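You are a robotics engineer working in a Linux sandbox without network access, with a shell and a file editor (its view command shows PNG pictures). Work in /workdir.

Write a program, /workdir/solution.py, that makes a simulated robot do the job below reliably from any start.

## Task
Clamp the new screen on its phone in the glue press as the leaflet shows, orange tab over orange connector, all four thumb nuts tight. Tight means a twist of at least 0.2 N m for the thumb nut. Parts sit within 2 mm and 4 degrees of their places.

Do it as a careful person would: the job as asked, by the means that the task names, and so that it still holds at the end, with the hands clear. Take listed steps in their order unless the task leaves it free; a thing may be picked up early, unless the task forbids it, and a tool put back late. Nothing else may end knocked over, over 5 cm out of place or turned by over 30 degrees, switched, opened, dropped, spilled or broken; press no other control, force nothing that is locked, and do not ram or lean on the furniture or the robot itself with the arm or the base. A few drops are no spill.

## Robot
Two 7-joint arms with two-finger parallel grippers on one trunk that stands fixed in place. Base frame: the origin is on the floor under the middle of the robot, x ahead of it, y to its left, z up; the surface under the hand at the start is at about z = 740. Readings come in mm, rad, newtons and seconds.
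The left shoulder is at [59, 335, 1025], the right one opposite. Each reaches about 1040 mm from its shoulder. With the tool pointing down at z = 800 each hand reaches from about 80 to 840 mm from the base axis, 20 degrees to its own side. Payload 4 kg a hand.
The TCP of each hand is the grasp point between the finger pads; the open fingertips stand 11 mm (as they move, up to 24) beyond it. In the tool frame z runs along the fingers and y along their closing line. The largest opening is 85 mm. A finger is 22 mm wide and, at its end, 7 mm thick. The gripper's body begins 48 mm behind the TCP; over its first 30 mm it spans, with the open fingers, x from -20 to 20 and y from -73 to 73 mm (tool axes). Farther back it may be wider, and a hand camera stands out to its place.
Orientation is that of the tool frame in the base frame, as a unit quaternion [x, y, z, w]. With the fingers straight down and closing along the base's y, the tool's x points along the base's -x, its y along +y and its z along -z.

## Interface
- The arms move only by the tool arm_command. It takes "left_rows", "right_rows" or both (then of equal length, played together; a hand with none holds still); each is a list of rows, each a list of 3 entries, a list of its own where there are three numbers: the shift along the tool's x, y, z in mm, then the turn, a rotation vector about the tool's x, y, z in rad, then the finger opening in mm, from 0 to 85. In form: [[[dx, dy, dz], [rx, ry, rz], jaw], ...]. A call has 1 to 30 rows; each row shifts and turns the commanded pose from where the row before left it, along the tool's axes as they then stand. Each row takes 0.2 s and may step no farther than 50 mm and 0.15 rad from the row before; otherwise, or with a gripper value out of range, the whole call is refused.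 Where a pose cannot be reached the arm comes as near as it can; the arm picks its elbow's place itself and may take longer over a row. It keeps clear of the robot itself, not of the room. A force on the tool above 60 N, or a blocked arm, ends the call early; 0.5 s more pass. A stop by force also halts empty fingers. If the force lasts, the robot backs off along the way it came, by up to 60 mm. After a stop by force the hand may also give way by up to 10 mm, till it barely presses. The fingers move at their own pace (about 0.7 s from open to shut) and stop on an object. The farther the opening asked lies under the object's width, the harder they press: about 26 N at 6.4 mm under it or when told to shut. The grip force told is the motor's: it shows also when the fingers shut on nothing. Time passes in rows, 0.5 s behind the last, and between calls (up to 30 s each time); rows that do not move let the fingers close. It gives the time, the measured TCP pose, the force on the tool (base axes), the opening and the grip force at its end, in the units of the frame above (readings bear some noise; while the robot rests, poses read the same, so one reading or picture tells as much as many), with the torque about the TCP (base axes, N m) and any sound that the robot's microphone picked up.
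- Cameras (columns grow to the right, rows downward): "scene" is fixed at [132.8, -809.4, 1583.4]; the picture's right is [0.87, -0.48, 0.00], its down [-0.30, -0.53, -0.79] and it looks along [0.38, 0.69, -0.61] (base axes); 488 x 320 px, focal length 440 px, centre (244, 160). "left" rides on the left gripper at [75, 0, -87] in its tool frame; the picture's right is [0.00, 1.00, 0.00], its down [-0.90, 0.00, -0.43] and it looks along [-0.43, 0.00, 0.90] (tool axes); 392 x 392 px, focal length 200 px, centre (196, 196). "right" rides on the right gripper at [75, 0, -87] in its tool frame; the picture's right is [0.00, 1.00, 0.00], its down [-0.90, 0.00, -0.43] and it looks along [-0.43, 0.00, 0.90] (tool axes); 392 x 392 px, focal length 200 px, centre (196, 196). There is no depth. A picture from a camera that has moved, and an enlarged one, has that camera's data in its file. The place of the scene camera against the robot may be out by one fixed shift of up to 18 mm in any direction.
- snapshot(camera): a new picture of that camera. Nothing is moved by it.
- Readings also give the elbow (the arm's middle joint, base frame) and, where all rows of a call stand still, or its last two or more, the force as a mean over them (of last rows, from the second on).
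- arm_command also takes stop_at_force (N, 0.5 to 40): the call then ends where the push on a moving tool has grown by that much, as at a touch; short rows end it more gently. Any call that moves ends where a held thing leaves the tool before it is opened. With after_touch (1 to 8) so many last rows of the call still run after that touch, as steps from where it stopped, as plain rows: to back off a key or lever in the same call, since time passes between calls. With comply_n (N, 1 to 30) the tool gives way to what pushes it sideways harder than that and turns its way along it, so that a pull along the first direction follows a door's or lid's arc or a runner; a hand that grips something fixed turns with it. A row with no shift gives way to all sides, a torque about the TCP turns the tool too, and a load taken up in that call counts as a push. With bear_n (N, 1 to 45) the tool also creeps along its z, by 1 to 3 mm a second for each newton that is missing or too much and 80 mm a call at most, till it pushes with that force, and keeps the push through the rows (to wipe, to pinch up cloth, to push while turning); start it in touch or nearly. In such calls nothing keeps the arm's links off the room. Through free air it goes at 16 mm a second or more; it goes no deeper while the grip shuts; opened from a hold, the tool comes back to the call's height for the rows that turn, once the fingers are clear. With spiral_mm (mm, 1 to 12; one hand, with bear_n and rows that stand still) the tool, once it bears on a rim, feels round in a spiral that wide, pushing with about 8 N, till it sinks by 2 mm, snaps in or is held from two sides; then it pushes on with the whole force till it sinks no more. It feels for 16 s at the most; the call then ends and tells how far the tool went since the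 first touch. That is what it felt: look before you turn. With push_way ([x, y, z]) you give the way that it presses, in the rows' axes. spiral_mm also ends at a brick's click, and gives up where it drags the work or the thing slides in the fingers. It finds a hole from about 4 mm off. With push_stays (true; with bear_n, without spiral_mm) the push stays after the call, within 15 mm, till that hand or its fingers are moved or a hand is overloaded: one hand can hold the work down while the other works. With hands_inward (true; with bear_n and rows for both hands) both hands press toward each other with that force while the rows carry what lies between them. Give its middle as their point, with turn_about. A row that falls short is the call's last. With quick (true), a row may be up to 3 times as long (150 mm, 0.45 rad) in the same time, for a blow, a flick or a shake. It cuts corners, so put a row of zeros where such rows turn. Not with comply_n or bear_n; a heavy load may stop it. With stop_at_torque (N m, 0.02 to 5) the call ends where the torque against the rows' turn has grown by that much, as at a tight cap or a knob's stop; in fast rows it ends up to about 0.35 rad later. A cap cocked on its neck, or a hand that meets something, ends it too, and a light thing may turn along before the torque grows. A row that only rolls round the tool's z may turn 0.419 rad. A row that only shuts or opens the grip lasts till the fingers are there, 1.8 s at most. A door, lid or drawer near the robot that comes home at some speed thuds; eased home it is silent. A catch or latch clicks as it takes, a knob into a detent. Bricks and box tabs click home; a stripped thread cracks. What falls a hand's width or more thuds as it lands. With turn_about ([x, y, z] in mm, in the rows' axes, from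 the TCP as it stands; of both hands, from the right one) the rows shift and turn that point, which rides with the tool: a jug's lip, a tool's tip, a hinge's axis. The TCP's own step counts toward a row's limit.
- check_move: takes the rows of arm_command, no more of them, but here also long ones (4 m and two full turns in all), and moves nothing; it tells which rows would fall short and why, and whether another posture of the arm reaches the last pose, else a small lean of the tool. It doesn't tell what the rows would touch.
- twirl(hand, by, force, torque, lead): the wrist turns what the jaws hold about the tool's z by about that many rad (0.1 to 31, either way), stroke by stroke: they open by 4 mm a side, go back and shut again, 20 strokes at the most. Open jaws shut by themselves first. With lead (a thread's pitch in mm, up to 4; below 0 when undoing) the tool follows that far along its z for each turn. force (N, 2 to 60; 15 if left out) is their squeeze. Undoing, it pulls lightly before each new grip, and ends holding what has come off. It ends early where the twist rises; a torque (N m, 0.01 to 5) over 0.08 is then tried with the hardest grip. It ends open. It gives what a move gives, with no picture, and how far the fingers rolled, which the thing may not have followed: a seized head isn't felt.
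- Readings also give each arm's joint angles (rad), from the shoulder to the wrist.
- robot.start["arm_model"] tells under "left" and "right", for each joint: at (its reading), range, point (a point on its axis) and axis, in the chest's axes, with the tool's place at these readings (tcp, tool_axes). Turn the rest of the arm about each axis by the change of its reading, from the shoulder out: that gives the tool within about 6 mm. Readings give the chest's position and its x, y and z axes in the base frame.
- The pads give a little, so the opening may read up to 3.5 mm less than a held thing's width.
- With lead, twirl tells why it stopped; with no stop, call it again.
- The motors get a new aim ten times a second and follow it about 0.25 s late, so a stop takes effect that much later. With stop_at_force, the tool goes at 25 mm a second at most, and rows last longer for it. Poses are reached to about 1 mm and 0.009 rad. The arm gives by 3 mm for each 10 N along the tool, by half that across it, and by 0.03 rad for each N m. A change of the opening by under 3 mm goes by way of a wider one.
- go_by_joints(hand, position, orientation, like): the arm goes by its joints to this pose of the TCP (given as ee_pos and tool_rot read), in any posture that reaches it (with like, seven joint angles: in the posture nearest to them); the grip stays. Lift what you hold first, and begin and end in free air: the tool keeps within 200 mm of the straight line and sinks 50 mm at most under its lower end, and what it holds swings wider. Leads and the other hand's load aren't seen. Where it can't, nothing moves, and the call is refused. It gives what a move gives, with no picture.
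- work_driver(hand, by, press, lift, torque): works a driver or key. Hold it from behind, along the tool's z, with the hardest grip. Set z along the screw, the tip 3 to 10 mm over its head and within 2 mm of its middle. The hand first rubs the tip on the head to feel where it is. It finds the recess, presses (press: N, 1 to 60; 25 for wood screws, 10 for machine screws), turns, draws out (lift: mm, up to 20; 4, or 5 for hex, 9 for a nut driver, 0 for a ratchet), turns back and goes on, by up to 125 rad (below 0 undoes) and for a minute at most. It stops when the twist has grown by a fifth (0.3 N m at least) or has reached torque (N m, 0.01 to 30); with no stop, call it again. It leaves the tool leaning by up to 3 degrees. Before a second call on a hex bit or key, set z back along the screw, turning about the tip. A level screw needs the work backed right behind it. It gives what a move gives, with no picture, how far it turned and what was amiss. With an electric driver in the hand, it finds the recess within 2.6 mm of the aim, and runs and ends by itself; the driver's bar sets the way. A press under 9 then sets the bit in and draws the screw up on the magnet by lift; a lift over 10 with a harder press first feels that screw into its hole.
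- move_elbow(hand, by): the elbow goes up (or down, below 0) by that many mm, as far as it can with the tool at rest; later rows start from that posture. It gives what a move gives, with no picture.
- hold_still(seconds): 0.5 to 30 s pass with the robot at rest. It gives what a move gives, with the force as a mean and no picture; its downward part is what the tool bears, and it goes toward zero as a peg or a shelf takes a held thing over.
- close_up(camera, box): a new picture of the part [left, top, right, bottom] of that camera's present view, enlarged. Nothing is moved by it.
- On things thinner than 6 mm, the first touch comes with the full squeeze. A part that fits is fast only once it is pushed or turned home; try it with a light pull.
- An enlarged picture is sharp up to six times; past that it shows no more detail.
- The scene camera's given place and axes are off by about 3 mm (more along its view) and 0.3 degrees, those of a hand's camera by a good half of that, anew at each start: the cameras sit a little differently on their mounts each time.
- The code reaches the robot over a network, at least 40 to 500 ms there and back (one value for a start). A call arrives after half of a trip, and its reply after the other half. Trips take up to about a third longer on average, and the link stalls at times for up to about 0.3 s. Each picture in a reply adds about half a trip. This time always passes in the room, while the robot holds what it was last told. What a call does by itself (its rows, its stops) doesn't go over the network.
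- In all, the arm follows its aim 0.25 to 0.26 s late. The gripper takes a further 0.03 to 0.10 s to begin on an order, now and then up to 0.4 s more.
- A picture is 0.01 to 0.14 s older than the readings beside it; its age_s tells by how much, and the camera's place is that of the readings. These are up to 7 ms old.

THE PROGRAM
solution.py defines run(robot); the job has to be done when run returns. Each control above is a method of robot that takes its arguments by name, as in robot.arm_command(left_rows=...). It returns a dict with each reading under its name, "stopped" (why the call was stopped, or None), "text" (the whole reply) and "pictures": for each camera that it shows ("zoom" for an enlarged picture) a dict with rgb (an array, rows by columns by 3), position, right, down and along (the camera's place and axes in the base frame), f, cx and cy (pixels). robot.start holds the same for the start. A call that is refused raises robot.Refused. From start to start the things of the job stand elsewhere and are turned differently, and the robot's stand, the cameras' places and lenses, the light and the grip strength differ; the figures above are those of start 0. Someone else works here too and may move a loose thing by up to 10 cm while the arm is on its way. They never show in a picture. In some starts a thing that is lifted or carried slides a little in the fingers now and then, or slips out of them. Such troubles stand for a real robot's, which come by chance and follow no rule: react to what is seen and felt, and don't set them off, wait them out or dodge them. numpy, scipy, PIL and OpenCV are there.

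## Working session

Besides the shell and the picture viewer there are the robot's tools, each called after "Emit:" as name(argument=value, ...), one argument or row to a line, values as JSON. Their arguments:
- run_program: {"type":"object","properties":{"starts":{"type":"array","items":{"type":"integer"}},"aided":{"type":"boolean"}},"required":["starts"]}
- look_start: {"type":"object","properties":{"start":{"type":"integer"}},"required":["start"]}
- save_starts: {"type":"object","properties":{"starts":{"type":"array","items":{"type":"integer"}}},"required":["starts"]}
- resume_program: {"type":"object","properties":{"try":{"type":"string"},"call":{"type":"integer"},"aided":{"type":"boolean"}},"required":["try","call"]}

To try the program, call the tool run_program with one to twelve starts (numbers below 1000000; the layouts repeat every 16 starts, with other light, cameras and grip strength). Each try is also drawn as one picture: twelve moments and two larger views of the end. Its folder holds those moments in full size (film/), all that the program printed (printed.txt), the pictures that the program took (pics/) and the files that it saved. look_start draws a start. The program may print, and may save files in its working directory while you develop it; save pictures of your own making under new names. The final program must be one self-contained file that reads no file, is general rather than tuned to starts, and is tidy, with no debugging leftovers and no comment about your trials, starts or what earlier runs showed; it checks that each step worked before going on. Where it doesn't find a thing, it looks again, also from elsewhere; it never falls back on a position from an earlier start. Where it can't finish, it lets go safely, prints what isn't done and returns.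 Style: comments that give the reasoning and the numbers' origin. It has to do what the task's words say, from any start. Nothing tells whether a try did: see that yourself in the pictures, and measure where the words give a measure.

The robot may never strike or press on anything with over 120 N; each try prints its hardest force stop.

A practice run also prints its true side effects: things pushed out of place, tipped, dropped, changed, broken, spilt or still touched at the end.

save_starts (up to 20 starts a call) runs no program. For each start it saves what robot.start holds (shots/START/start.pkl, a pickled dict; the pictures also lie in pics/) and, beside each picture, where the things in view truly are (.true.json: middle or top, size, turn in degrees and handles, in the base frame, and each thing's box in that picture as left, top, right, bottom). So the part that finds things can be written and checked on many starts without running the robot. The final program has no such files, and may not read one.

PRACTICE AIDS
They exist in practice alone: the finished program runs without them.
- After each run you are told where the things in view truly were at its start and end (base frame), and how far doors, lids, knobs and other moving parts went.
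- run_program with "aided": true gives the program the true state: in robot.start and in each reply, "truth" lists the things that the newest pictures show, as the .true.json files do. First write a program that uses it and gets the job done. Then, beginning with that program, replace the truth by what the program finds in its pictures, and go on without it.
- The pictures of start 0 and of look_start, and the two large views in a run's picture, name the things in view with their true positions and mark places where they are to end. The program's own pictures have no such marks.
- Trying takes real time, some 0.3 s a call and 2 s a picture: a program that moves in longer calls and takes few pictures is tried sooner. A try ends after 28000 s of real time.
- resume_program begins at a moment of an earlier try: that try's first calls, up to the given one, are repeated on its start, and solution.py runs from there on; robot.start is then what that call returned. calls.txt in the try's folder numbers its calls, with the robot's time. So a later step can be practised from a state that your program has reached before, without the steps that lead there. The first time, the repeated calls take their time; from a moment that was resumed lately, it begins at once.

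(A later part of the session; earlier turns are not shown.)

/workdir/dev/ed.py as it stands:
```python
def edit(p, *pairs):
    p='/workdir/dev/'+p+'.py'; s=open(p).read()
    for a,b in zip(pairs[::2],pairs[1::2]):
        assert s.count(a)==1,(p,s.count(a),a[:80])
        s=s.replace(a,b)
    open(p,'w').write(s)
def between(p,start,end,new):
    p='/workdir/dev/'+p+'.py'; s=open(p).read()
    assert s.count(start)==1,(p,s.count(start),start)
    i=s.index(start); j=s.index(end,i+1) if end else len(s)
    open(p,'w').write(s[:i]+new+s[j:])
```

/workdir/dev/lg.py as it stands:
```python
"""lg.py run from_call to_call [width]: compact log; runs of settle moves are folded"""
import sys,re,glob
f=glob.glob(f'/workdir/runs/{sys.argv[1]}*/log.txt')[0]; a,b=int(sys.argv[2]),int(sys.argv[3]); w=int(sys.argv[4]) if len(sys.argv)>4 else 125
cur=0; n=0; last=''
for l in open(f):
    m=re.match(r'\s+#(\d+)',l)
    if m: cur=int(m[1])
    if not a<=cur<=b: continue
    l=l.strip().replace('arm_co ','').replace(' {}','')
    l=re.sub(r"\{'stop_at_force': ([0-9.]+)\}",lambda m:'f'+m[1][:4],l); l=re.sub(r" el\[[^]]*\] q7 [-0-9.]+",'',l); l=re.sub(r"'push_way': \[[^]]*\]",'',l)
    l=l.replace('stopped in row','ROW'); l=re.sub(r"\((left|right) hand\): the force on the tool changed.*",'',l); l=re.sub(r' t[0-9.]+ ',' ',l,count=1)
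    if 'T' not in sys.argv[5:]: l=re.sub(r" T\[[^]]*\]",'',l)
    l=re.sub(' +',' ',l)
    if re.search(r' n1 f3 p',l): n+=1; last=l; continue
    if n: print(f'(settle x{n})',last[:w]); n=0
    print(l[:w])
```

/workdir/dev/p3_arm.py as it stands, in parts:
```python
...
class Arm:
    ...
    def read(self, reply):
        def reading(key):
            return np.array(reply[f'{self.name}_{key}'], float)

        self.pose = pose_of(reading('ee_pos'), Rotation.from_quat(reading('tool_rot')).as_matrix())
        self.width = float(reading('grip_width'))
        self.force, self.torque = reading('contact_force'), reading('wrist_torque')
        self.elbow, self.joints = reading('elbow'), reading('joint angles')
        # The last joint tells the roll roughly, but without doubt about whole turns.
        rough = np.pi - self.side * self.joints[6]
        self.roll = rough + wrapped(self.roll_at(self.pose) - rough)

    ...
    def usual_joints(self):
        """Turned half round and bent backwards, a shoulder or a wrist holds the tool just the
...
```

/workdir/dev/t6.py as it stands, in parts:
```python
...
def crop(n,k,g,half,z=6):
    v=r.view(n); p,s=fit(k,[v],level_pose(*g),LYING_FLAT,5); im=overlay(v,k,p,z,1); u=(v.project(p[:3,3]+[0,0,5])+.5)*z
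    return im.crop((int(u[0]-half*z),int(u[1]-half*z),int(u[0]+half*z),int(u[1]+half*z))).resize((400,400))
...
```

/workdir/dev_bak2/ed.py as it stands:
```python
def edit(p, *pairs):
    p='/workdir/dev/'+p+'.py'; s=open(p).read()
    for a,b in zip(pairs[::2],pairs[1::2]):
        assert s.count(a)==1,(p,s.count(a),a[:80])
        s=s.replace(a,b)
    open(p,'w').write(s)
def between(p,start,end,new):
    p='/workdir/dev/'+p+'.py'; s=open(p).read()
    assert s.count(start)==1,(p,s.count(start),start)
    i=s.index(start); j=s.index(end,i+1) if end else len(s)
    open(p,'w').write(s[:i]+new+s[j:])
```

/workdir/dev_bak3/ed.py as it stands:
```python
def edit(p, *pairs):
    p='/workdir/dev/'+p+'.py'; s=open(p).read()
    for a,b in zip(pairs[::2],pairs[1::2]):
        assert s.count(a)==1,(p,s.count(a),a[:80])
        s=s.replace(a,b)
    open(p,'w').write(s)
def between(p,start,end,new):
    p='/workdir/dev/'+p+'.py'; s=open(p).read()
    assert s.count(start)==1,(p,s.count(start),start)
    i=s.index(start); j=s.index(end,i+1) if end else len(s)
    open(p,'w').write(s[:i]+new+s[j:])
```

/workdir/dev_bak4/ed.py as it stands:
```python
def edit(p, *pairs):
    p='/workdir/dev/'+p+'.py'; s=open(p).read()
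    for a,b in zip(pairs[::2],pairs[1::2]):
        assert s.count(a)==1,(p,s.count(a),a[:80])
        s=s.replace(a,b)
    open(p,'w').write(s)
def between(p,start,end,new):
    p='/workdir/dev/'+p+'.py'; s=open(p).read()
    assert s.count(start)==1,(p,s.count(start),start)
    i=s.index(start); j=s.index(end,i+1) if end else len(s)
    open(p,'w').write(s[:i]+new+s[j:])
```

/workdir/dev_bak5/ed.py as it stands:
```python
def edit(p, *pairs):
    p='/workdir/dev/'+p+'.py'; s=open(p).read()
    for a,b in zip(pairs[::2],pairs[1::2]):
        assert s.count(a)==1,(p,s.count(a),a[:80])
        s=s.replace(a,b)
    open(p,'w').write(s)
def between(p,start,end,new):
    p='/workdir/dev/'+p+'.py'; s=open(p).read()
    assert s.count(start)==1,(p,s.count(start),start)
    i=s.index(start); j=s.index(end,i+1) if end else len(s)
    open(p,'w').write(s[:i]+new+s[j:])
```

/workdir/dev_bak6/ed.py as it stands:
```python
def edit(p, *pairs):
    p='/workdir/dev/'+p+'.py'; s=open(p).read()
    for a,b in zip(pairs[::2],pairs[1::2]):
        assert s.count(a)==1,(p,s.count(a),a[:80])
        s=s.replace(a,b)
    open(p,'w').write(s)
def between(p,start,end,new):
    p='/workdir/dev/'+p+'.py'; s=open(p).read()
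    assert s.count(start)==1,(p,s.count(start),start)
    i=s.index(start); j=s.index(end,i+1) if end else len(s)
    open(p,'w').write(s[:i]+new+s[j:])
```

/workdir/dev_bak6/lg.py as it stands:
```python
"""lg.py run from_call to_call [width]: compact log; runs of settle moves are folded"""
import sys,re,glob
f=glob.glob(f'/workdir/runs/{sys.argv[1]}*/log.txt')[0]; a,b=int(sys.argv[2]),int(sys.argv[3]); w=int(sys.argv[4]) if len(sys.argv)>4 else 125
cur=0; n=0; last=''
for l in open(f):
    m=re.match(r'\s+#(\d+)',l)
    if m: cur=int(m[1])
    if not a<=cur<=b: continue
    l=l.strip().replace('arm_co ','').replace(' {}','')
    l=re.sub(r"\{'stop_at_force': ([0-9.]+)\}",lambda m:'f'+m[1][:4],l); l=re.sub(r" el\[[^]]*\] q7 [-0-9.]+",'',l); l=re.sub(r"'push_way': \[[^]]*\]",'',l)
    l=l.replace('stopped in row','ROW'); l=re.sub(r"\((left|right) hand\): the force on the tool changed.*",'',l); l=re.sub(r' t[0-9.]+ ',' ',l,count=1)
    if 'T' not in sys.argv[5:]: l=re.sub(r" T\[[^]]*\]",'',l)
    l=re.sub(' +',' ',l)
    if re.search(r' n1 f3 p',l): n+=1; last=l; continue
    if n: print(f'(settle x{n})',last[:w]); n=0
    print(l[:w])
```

Emit:
run_program(
  starts=[65,1077,1000,1003],
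)

```text
start 65: the program ran to its end; ended at 110 s after 35 calls; force stops 0; side effects: none; picture: runs/025_start65/film.png
truly, at the start (base frame, mm): phone mould middle [702.0, 378.0, 751.0], turned 98.0 degrees; open phone middle [582.0, 383.0, 757.0], turned -81.0 degrees; replacement screen middle [493.0, 369.0, 754.0], turned -81.0 degrees; pressure pad middle [481.0, 99.0, 744.0], turned -24.0 degrees; press plate middle [679.0, -14.0, 756.0], turned 94.0 degrees; rubber buffer middle [453.0, 212.0, 745.0], turned 87.0 degrees; rubber buffer middle [557.0, -171.0, 745.0], turned 116.0 degrees; rubber buffer middle [715.0, -140.0, 745.0], turned 29.0 degrees; rubber buffer middle [605.0, -129.0, 745.0], turned 14.0 degrees; thumb nut middle [478.0, -189.0, 747.0], turned 26.0 degrees; thumb nut middle [714.0, 178.0, 747.0], turned -127.0 degrees; thumb nut middle [557.0, -103.0, 747.0], turned -16.0 degrees; thumb nut middle [490.0, -91.0, 747.0], turned -177.0 degrees; screen parts board middle [582.0, 383.0, 746.0], turned -81.0 degrees; loan phone middle [678.0, -375.0, 814.0], turned -90.0 degrees; loan phone middle [726.0, -375.0, 814.0], turned -90.0 degrees
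truly, at the end (base frame, mm): phone mould middle [702.0, 378.0, 751.0], turned 98.0 degrees; open phone middle [582.0, 383.0, 757.0], turned -81.0 degrees; replacement screen middle [493.0, 369.0, 754.0], turned -81.0 degrees; pressure pad middle [481.0, 99.0, 744.0], turned -24.0 degrees; press plate middle [679.0, -14.0, 756.0], turned 94.0 degrees; rubber buffer middle [453.0, 212.0, 745.0], turned 87.0 degrees; rubber buffer middle [557.0, -171.0, 745.0], turned 116.0 degrees; rubber buffer middle [715.0, -140.0, 745.0], turned 29.0 degrees; rubber buffer middle [605.0, -129.0, 745.0], turned 14.0 degrees; thumb nut middle [478.0, -189.0, 747.0], turned 26.0 degrees; thumb nut middle [714.0, 178.0, 747.0], turned -127.0 degrees; thumb nut middle [557.0, -103.0, 747.0], turned -16.0 degrees; thumb nut middle [490.0, -91.0, 747.0], turned -177.0 degrees; screen parts board middle [582.0, 383.0, 746.0], turned -81.0 degrees; loan phone middle [678.0, -375.0, 814.0], turned -90.0 degrees; charging adapter middle [690.0, -530.0, 752.0], turned -90.0 degrees
left unmirror [ 2.4  -0.76  1.41  1.49  0.76  1.74  2.25] -> [-0.17  0.27 -0.41  1.44  0.11  1.45  2.9 ] [ 169.   354.4 1431.8]
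[35] The screen is clamped on its phone, with all four thumb nuts tight.
[35] END call 35 t 110 real 133

start 1077: the program ran to its end; ended at 117 s after 36 calls; force stops 0; side effects: none; picture: runs/025_start1077/film.png
truly, at the start (base frame, mm): phone mould middle [770.0, 281.0, 751.0], turned -114.0 degrees; open phone middle [668.0, 286.0, 757.0], turned -79.0 degrees; replacement screen middle [580.0, 268.0, 754.0], turned -79.0 degrees; pressure pad middle [600.0, -16.0, 744.0], turned 69.0 degrees; press plate middle [668.0, -163.0, 756.0], turned -94.0 degrees; rubber buffer middle [811.0, 60.0, 745.0], turned -70.0 degrees; rubber buffer middle [574.0, -212.0, 745.0], turned -81.0 degrees; rubber buffer middle [608.0, 125.0, 745.0], turned -24.0 degrees; rubber buffer middle [527.0, -193.0, 745.0], turned -35.0 degrees; thumb nut middle [775.0, -211.0, 747.0], turned -156.0 degrees; thumb nut middle [554.0, -110.0, 747.0], turned -58.0 degrees; thumb nut middle [560.0, -256.0, 747.0], turned 23.0 degrees; thumb nut middle [672.0, -299.0, 747.0], turned 100.0 degrees; screen parts board middle [668.0, 286.0, 746.0], turned -79.0 degrees
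truly, at the end (base frame, mm): phone mould middle [770.0, 281.0, 751.0], turned -114.0 degrees; open phone middle [668.0, 286.0, 757.0], turned -79.0 degrees; replacement screen middle [580.0, 268.0, 754.0], turned -79.0 degrees; pressure pad middle [600.0, -16.0, 744.0], turned 69.0 degrees; press plate middle [668.0, -163.0, 756.0], turned -94.0 degrees; rubber buffer middle [811.0, 60.0, 745.0], turned -70.0 degrees; rubber buffer middle [574.0, -212.0, 745.0], turned -81.0 degrees; rubber buffer middle [608.0, 125.0, 745.0], turned -24.0 degrees; rubber buffer middle [527.0, -193.0, 745.0], turned -35.0 degrees; thumb nut middle [775.0, -211.0, 747.0], turned -156.0 degrees; thumb nut middle [554.0, -110.0, 747.0], turned -58.0 degrees; thumb nut middle [560.0, -256.0, 747.0], turned 23.0 degrees; thumb nut middle [672.0, -299.0, 747.0], turned 100.0 degrees; screen parts board middle [668.0, 286.0, 746.0], turned -79.0 degrees
right unmirror [ 2.19 -0.46  1.4   1.61  0.45  1.61  2.35] -> [-0.8   0.28 -1.36  1.55  0.27  1.53  2.57] [ 128.2 -416.7 1431.9]
[36] The screen is clamped on its phone, with all four thumb nuts tight.
[36] END call 36 t 117 real 147

start 1000: the program ran to its end; ended at 136 s after 57 calls; force stops 0; side effects: none; picture: runs/025_start1000/film.png
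truly, at the start (base frame, mm): phone mould middle [727.0, 323.0, 749.0], turned -14.0 degrees; open phone middle [552.0, 275.0, 757.0], turned -91.0 degrees; replacement screen middle [462.0, 276.0, 754.0], turned -91.0 degrees; pressure pad middle [532.0, -97.0, 744.0], turned -23.0 degrees; press plate middle [686.0, -183.0, 756.0], turned 96.0 degrees; rubber buffer middle [549.0, 77.0, 745.0], turned -99.0 degrees; rubber buffer middle [722.0, -35.0, 745.0], turned -161.0 degrees; rubber buffer middle [453.0, 41.0, 745.0], turned 132.0 degrees; rubber buffer middle [600.0, -288.0, 745.0], turned -109.0 degrees; thumb nut middle [478.0, -241.0, 747.0], turned -42.0 degrees; thumb nut middle [499.0, -174.0, 747.0], turned -104.0 degrees; thumb nut middle [653.0, -51.0, 747.0], turned -62.0 degrees; thumb nut middle [508.0, 24.0, 747.0], turned -41.0 degrees; loan phone middle [678.0, -475.0, 814.0], turned -90.0 degrees; screen parts board middle [552.0, 275.0, 746.0], turned -91.0 degrees; loan phone middle [726.0, -475.0, 814.0], turned -90.0 degrees
truly, at the end (base frame, mm): phone mould middle [727.0, 323.0, 749.0], turned -14.0 degrees; open phone middle [552.0, 275.0, 757.0], turned -91.0 degrees; replacement screen middle [462.0, 276.0, 754.0], turned -91.0 degrees; pressure pad middle [532.0, -97.0, 744.0], turned -23.0 degrees; press plate middle [686.0, -183.0, 756.0], turned 96.0 degrees; rubber buffer middle [549.0, 77.0, 745.0], turned -99.0 degrees; rubber buffer middle [722.0, -35.0, 745.0], turned -161.0 degrees; rubber buffer middle [453.0, 41.0, 745.0], turned 132.0 degrees; rubber buffer middle [600.0, -288.0, 745.0], turned -109.0 degrees; thumb nut middle [478.0, -241.0, 747.0], turned -42.0 degrees; thumb nut middle [499.0, -174.0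, 747.0], turned -104.0 degrees; thumb nut middle [653.0, -51.0, 747.0], turned -62.0 degrees; thumb nut middle [508.0, 24.0, 747.0], turned -41.0 degrees; screen parts board middle [552.0, 275.0, 746.0], turned -91.0 degrees; loan phone middle [678.0, -475.0, 814.0], turned -90.0 degrees; loan phone middle [726.0, -475.0, 814.0], turned -90.0 degrees
[2] left [-0.04  0.14 -0.42  1.53 -3.08 -1.48 -0.38] -> [-0.17  0.17 -0.59  1.52 -3.05 -1.48 -0.41]
[4] right [-0.46  0.53 -1.05  1.53 -2.68 -1.35 -0.64] -> [-0.45  0.52 -1.03  1.53 -2.69 -1.35 -0.63
right unmirror [-0.45  0.52 -1.03  1.53 -2.69 -1.35 -0.63] -> [-0.43  1.16 -2.05  1.47 -1.99 -2.05  3.06] [ 400.  -504.2 1200.2]
left unmirror [-0.17  0.17 -0.59  1.52 -3.05 -1.48 -0.41] -> [-0.59  0.41 -1.44  1.51 -2.7  -1.57  3.06] [ 189.   430.1 1413.8]
[22] look the bench over: the left arm was stopped in row 5 (left hand): the arm was blocked (upper 
left unmirror [-0.57  0.45 -1.36  1.47 -2.64 -1.57  2.64] -> [-0.38  0.28 -0.92  1.47  0.28  1.48 -0.27] [ 158.6  379.8 1427.4]
right unmirror [-1.55  0.47 -1.5   1.89 -2.65 -1.26  0.43] -> [-1.55  0.22 -1.27  1.76 -2.93 -1.32  0.76] [  52.4 -414.6 1434.1]
[38] look the bench over: the right arm has fallen short
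[40] look the bench over: the right arm has fallen short
[42] look the bench over: the right arm has fallen short
[44] look the bench over: the right arm has fallen short
[46] look the bench over: the right arm has fallen short
[48] look the bench over: the right arm has fallen short
[50] look the bench over: the right arm has fallen short
[52] look the bench over: the right arm has fallen short
[54] look the bench over: the right arm has fallen short
[57] Not done: look the bench over
[57] END call 57 t 135 real 117

start 1003: the program ran to its end; ended at 138 s after 40 calls; force stops 0; side effects: none; picture: runs/025_start1003/film.png
truly, at the start (base frame, mm): phone mould middle [689.0, 293.0, 751.0], turned 84.0 degrees; open phone middle [581.0, 307.0, 757.0], turned -82.0 degrees; replacement screen middle [492.0, 295.0, 754.0], turned -82.0 degrees; pressure pad middle [487.0, -15.0, 744.0], turned -37.0 degrees; press plate middle [667.0, -181.0, 756.0], turned -96.0 degrees; rubber buffer middle [506.0, -295.0, 745.0], turned -6.0 degrees; rubber buffer middle [550.0, 143.0, 745.0], turned -99.0 degrees; rubber buffer middle [741.0, 1.0, 745.0], turned 16.0 degrees; rubber buffer middle [458.0, -203.0, 745.0], turned 164.0 degrees; thumb nut middle [434.0, 155.0, 747.0], turned 176.0 degrees; thumb nut middle [725.0, -295.0, 747.0], turned -147.0 degrees; thumb nut middle [536.0, -236.0, 747.0], turned -136.0 degrees; thumb nut middle [560.0, -167.0, 747.0], turned 2.0 degrees; screen parts board middle [581.0, 307.0, 746.0], turned -82.0 degrees
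truly, at the end (base frame, mm): phone mould middle [689.0, 293.0, 751.0], turned 84.0 degrees; open phone middle [581.0, 307.0, 757.0], turned -82.0 degrees; replacement screen middle [492.0, 295.0, 754.0], turned -82.0 degrees; pressure pad middle [487.0, -15.0, 744.0], turned -37.0 degrees; press plate middle [667.0, -181.0, 756.0], turned -96.0 degrees; rubber buffer middle [506.0, -295.0, 745.0], turned -6.0 degrees; rubber buffer middle [550.0, 143.0, 745.0], turned -99.0 degrees; rubber buffer middle [741.0, 1.0, 745.0], turned 16.0 degrees; rubber buffer middle [458.0, -203.0, 745.0], turned 164.0 degrees; thumb nut middle [434.0, 155.0, 747.0], turned 176.0 degrees; thumb nut middle [725.0, -295.0, 747.0], turned -147.0 degrees; thumb nut middle [536.0, -236.0, 747.0], turned -136.0 degrees; thumb nut middle [560.0, -167.0, 747.0], turned 2.0 degrees; screen parts board middle [581.0, 307.0, 746.0], turned -82.0 degrees; loan phone middle [678.0, -475.0, 814.0], turned -90.0 degrees; loan phone middle [726.0, -475.0, 814.0], turned -90.0 degrees
refused [ 0.75  0.19  0.9   1.53  2.99 -1.49  0.16] it found no way there; nothing moved
[4] right [ 0.09  0.31 -0.53  1.37 -2.99 -1.5  -0.61] -> [ 0.1   0.3  -0.52  1.38 -2.99 -1.49 -0.61
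right unmirror [ 0.1   0.3  -0.52  1.38 -2.99 -1.49 -0.61] -> [-0.23  0.96 -1.94  1.37  0.99  1.99 -0.03] [ 388.4 -417.8 1274.2]
[40] The screen is clamped on its phone, with all four thumb nuts tight.
[40] END call 40 t 137 real 190
```

```bash
cd /workdir && python3 - <<'E'
import sys; sys.path.insert(0,'/workdir/dev')
from ed import *
edit('p3_arm', "self.side * self.joints[6]", "self.side * self.usual_joints()[6]")
from PIL import Image
ims=[Image.open(f'/workdir/runs/019_start{n}/film.png').crop((0,600,640,1000)) for n in (64,67,68,69,72,73)]
m=Image.new('RGB',(1280,1200))
for i,im in enumerate(ims): m.paste(im,(640*(i%2),400*(i//2)))
m.save('/tmp/m.png')
E
for n in 64 67 68 69 70 72 73; do echo "--- $n"; cut -c1-110 runs/019_start$n/printed.txt | uniq -f1 | head -24; done
```

```text
--- 64
[37] put the mould into the press: DROP near [540. -78.]
[130] lay the screen on the phone: DROP near [675. 101.]
[210] lay the screen on the phone: the screen is not seen on the phone
[319] put the buffers on the studs: DROP near [653.  36.]
[380] put the buffers on the studs: no rubber buffer is found
[482] Not done: put the buffers on the studs; set the nuts on the studs
[482] END call 482 t 852 real 1369
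--- 67
[38] put the mould into the press: DROP near [624. 101.]
[87] put the phone into the mould: DROP near [626. 103.]
[221] put the plate on the studs: the press plate has been moved
[286] put the buffers on the studs: DROP near [659. 108.]
[371] put the buffers on the studs: no rubber buffer is found
[473] Not done: put the buffers on the studs; set the nuts on the studs
[473] END call 473 t 973 real 1246
--- 68
[66] put the phone into the mould: DROP near [620.  92.]
[121] lay the screen on the phone: DROP near [626.  50.]
[186] lay the pad on the screen: DROP near [626.  49.]
[198] lay the pad on the screen: the pressure pad cannot be gripped where it lies
[212] lay the pad on the screen: the pressure pad is no longer where it was
[223] lay the pad on the screen: no pressure pad is found
[234] lay the pad on the screen: the pressure pad cannot be gripped where it lies
[248] lay the pad on the screen: the pressure pad is no longer where it was
[260] lay the pad on the screen: no pressure pad is found
[271] lay the pad on the screen: the pressure pad cannot be gripped where it lies
[285] lay the pad on the screen: the pressure pad is no longer where it was
[296] lay the pad on the screen: no pressure pad is found
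[298] Not done: lay the pad on the screen; make room round the press; put the plate on the studs; put
[298] END call 298 t 655 real 1141
--- 69
[293] lay the pad on the screen: the pressure pad has been moved
[363] put the plate on the studs: DROP near [713.   5.]
[460] put the buffers on the studs: DROP near [680.  93.]
[497] put the buffers on the studs: no rubber buffer is found
[512] put the buffers on the studs: the rubber buffer is no longer where it was
[537] put the buffers on the studs: no rubber buffer is found
[550] put the buffers on the studs: the rubber buffer is no longer where it was
[562] put the buffers on the studs: no rubber buffer is found
[587] put the buffers on the studs: the rubber buffer is no longer where it was
[612] put the buffers on the studs: no rubber buffer is found
[614] Not done: put the buffers on the studs; set the nuts on the studs
[614] END call 614 t 1016 real 1385
--- 70
[127] lay the screen on the phone: DROP near [624.  48.]
[317] put the buffers on the studs: DROP near [599.  -8.]
[329] put the buffers on the studs: no rubber buffer is found
[354] put the buffers on the studs: the rubber buffer is no longer where it was
[365] put the buffers on the studs: no rubber buffer is found
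[390] put the buffers on the studs: the rubber buffer is no longer where it was
[401] put the buffers on the studs: no rubber buffer is found
[426] put the buffers on the studs: the rubber buffer is no longer where it was
[429] Not done: put the buffers on the studs; set the nuts on the studs
[429] END call 429 t 712 real 1096
--- 72
[39] put the mould into the press: the left arm was stopped in row 3 (left hand): the held thing lef
[61] put the mould into the press: the left arm was stopped in row 4 (left hand): the held thing lef
[105] put the phone into the mould: DROP near [601. 124.]
[210] make room round the press: DROP over goal
[230] put the plate on the studs: DROP near [624.  50.]
[242] put the plate on the studs: no press plate is found
[332] Not done: put the plate on the studs; put the buffers on the studs; set the nuts on the studs
[332] END call 332 t 812 real 1402
--- 73
[39] put the mould into the press: DROP near [701. 120.]
[88] put the phone into the mould: DROP near [674.  50.]
[139] lay the screen on the phone: the left arm was stopped in row 5 (left hand): the held thing left
[172] lay the screen on the phone: DROP over goal
[212] lay the pad on the screen: DROP near [675.  50.]
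[259] put the plate on the studs: DROP near [676.  45.]
[317] put the buffers on the studs: DROP near [660.  30.]
[365] put the buffers on the studs: DROP over goal
[380] put the buffers on the studs: the rubber buffer is no longer where it was
[415] put the buffers on the studs: no rubber buffer is found
[474] put the buffers on the studs: the rubber buffer is no longer where it was
[485] put the buffers on the studs: no rubber buffer is found
[510] put the buffers on the studs: the rubber buffer is no longer where it was
[526] Not done: put the buffers on the studs; set the nuts on the studs
[526] END call 526 t 1075 real 1496
```

View /tmp/m.png

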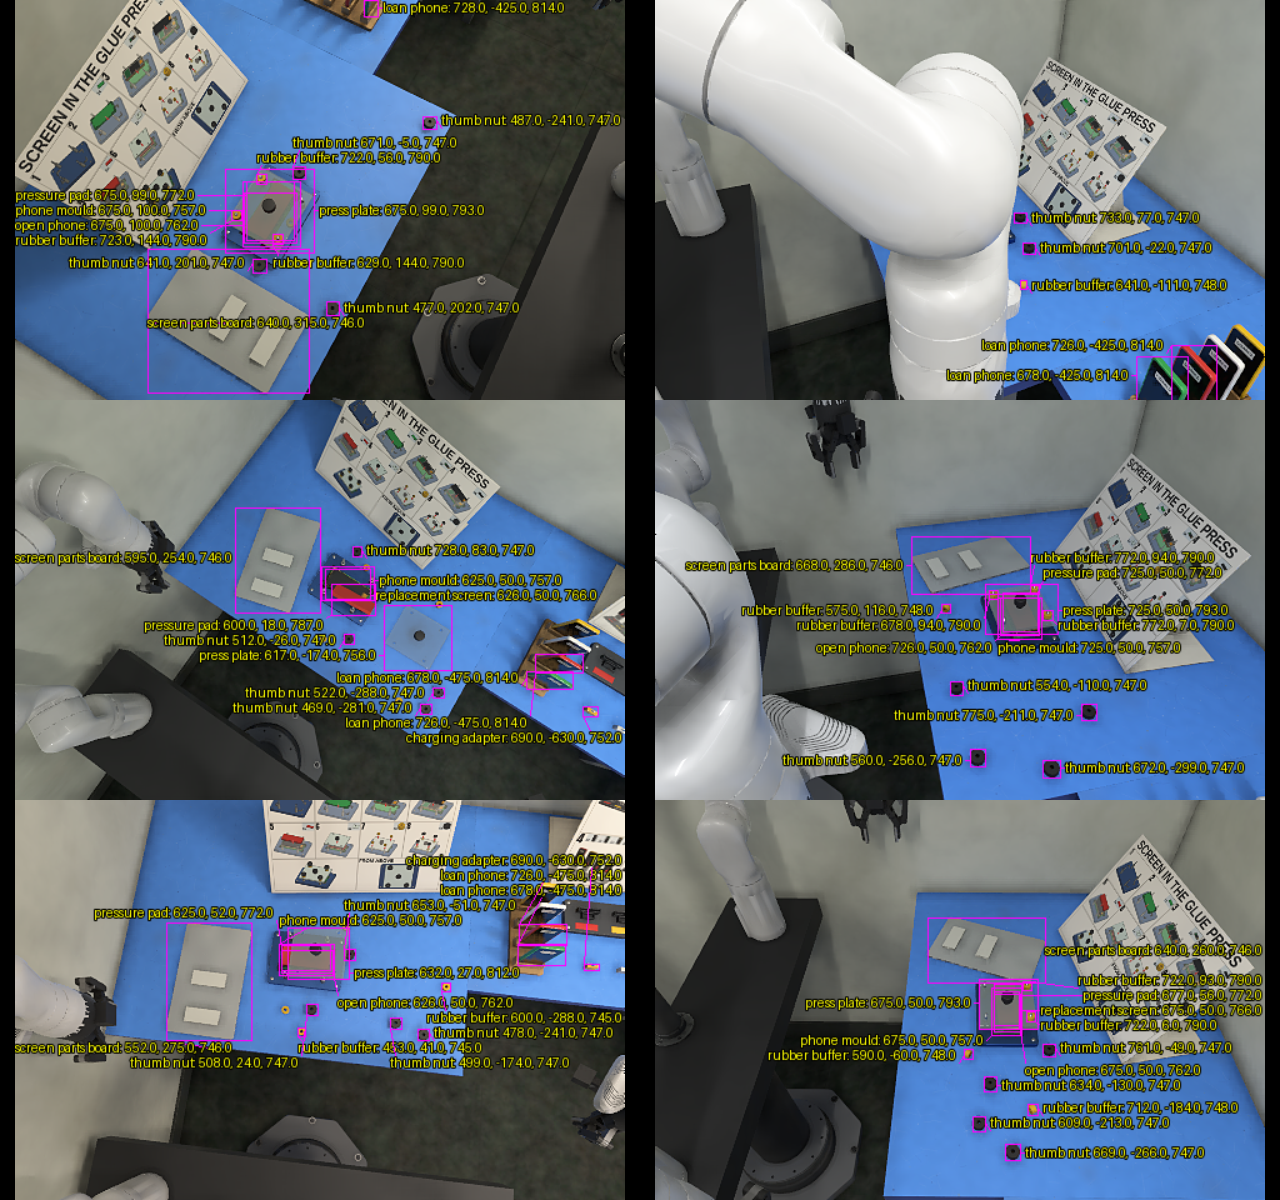

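```bash
cd /workdir && cat dev/off.py; sed -n 24,95p dev/p1_model.py | grep -A3 "^def \(carry\|tilt_of\|nudged\|apart\)"; python3 dev/lg.py 019_start73 255 315 150 | grep -v "v\[[0-9]*, [0-9]*, [0-9]*, " | grep -E "plate|TROUB|pad|==" | head -30
```

```text
# offline access to a run's views and states
import sys,pickle,time,glob; sys.path.insert(0,'/workdir'); sys.path.insert(0,'/workdir/dev')
exec(''.join(open(f'/workdir/dev/{p}.py').read() for p in('p1_model','p2_vision','p3_arm','p4_plan','p5_job')))
from PIL import Image
from mont import mont
np.set_printoptions(precision=2,suppress=True,linewidth=170)
KINDS={k.name:k for k in (PRESS,BOARD,*NEEDED)}
def show(p): return f'{p[:3,3]} yaw {np.degrees(yaw_of(p)):.2f} tilt {np.degrees(p[:2,2])}'
class Run:
    def __init__(s,name):
        s.dir=glob.glob(f'/workdir/runs/{name}*')[0]; s.d=pickle.load(open(s.dir+'/log.pkl','rb')); s.log=s.d['log']; s.states=s.d['states']
        s.cams={}
        for h,c in s.d['cams'].items():
            s.cams[h]=Camera.__new__(Camera); vars(s.cams[h]).update(c)
    def view(s,n):
        d=s.d['views'][n]; v=View.__new__(View); v.camera=s.cams[d['hand']]; v.opening=d['opening']; v.rgb=d['rgb'].astype(np.float32)/np.float32(d['level'])
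        v.focus=d['focus']; v.centre=d['centre']; v.stated_tool=d['stated']; v.n=n
        v.hidden=np.unpackbits(d['hidden'])[:v.rgb.shape[0]*v.rgb.shape[1]].reshape(v.rgb.shape[:2]); return v
    def bench(s,i):
        st=s.states[i]; b=Bench(); up=lambda p:p and Part(KINDS[p[0]],p[1])
        b.table=st['table']; b.press=up(st['press']); b.board=up(st['board']); b.loose=[up(p) for p in st['loose']]; b.placed=[up(p) for p in st['placed']]
        big=lambda m:None if m is None else np.kron(m,np.ones((2,2)))
        b.room,b.bare=big(st['room']),big(st['bare']); return b
    def last_fit(s,n): return [l for l in s.log if l['views'][-1]==n][-1]
def overlay(view,kind=None,pose=None,k=1,gamma=.8):
    im=(255*np.clip(view.rgb*view.camera.level/255,0,1)**gamma).astype(np.uint8)
    im[view.hidden>0]=(im[view.hidden>0]*.8+[40,0,40]).astype(np.uint8)
    im=cv2.resize(im,None,fx=k,fy=k,interpolation=cv2.INTER_CUBIC)
    for e in (kind.edges if kind else []):
        s=sight(e,view,pose,.9)
        for u,m in zip(s.pixels,s.misses(pose)): cv2.circle(im,tuple(int(x) for x in np.round((u+.5)*k-.5)),1,(0,255,0) if abs(m)<.25 else (255,0,0),-1)
    cv2.putText(im,str(view.n),(4,14),0,.5,(255,255,0),1)
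    return Image.fromarray(im)
def sheet(run,ns,cols=3,k=1,out='/workdir/pics/m1.png'):
    ims=[]
    for n in ns:
        l=run.last_fit(n); ims.append(overlay(run.view(n),KINDS[l['kind']],l['pose'],k))
    mont(ims,out,cols,1)
if __name__=='__main__' and len(sys.argv)>3 and sys.argv[1]=='sheet':
    sheet(Run(sys.argv[2]),[int(a) for a in sys.argv[5:]],int(sys.argv[3]),float(sys.argv[4]))
def nudged(pose, change):
    """The pose after a shift and a turn (six numbers) along its own axes."""
    return pose @ pose_of(change[:3], rotation(change[3:]))

--
def carry(pose, points):
    """Points given in the pose's own frame, in the frame that the pose is given in."""
    return np.asarray(points, float) @ pose[:3, :3].T + pose[:3, 3]

--
def tilt_of(pose):
    return np.arccos(np.clip(pose[2, 2], -1, 1))


--
def apart(pose, other):
    """Distance as seen from above."""
    return np.linalg.norm(pose[:2, 3] - other[:2, 3])

TROUBLE DROP near [676. 45.] call 259
put the plate on the studs: DROP near [676. 45.]
fit press plate v[263, 264, 268] [689.57 -57.11 762.16] yaw 79.57 tilt [ -0.5 -16.55] share 0.60 moved [-2. 6.63 0. ]
fit press plate v[263, 264, 268] [693.33 -56.99 747.51] yaw 75.46 tilt [-4.93 -4.89] share 0.40 moved [-0.85 3.05 7.59]
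fit press plate v[267, 263, 264] [ 621.67 -169.78 739.93] yaw 37.56 tilt [0. 0.] share 0.00 moved [0. 0. 0.]
fit press plate v[267, 263, 264] [ 621.67 -169.78 739.93] yaw 37.56 tilt [0. 0.] share 0.00 moved [0. 0. 0.]
fit press plate v[267, 271, 268] [933.08 141.19 739.93] yaw 100.51 tilt [ 0. -0.] share 0.37 moved [ 1.23 -5.46 0. ]
fit press plate v[267, 271, 268] [926.41 138.59 739.44] yaw 99.24 tilt [8.36 3.1 ] share 0.49 moved [-0.3 1.53 -0.49]
fit press plate v[264, 267, 268] [656.89 47.43 777.18] yaw 88.44 tilt [-0. -0.] share 0.08 moved [-0.66 -3.02 -0. ]
fit press plate v[264, 267, 268] [654.82 44.58 731.99] yaw 91.76 tilt [6.44 4.11] share 0.27 moved [-3.44 -0.86 -7.93]
fit press plate v[267, 268, 271] [919.12 241.35 739.93] yaw 10.48 tilt [-0. -0.] share 0.22 moved [ 4.18 -0.05 0. ]
fit press plate v[267, 268, 271] [912.3 245.68 745.48] yaw 10.39 tilt [3.76 0.82] share 0.31 moved [-1.79 5.41 5.55]
fit press plate v[267, 263, 264] [ 667.01 -263.63 739.93] yaw 176.21 tilt [-0. 0.] share 0.12 moved [ 3.45 -2.99 -0. ]
fit press plate v[267, 263, 264] [ 667.22 -264.18 738.2 ] yaw 175.86 tilt [0.03 1. ] share 0.14 moved [ 3.21 -2.45 -1.73]
fit press plate v[264, 267, 268] [949.36 22.93 739.93] yaw 102.00 tilt [0. 0.] share 0.00 moved [-0. 0. 0.]
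fit press plate v[264, 267, 268] [949.36 22.93 739.93] yaw 102.00 tilt [0. 0.] share 0.00 moved [-0. 0. 0.]
fit press plate v[263, 264, 268] [689.45 -57.14 762.43] yaw 79.59 tilt [ 0.01 -16.08] share 0.58 moved [2.03 4.16 0. ]
fit press plate v[263, 264, 268] [689.48 -56.95 760.91] yaw 79.86 tilt [ -3.32 -17.31] share 0.84 moved [2.11 4.16 8.28]
fit press plate v[267, 263, 264] [ 627.68 -228. 739.93] yaw -0.60 tilt [0. 0.] share 0.00 moved [0. 0. 0.]
fit press plate v[267, 263, 264] [ 627.68 -228. 752.63] yaw -0.60 tilt [0. 0.] share 0.00 moved [0. 0. 0.]
fit press plate v[264, 267, 268] [649.35 51.49 774.76] yaw 90.11 tilt [-33.33 -0. ] share 0.07 moved [-0.01 2.02 -0. ]
fit press plate v[264, 267, 268] [650.47 51.04 749.26] yaw 91.01 tilt [9.96 5.47] share 0.25 moved [-0.46 0.53 -3.36]
fit press plate v[267, 268, 271] [909.94 226.94 739.93] yaw 9.35 tilt [0. 0.] share 0.00 moved [-0. -0. 0.]
fit press plate v[267, 268, 271] [916.55 222.24 749.43] yaw 10.41 tilt [0.7 0.19] share 0.41 moved [ 5.75 -5.72 -3.2 ]
fit press plate v[264, 267, 268] [938.75 27.75 739.93] yaw 100.50 tilt [0. 0.] share 0.00 moved [0. 0. 0.]
fit press plate v[264, 267, 268] [938.75 27.75 752.63] yaw 100.50 tilt [0. 0.] share 0.00 moved [0. 0. 0.]
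fit press plate v[263, 268, 264] [689.34 -57.39 763.39] yaw 80.07 tilt [ -4.84 -18.07] share 0.53 moved [ 6.65 -1.78 -0. ]
fit press plate v[263, 268, 264] [689.8 -58.91 766.96] yaw 78.66 tilt [-9.33 -2.79] share 0.55 moved [ 4.93 -2.61 -10.23]
fit press plate v[267, 263, 264] [ 607.83 -210.56 739.93] yaw 96.02 tilt [-0. 0.] share 0.18 moved [-1.48 -0.75 -0. ]
fit press plate v[267, 263, 264] [ 606.47 -209.17 771.35] yaw 95.99 tilt [-3.28 4.13] share 0.14 moved [ 0.07 0.43 -5.84]
```

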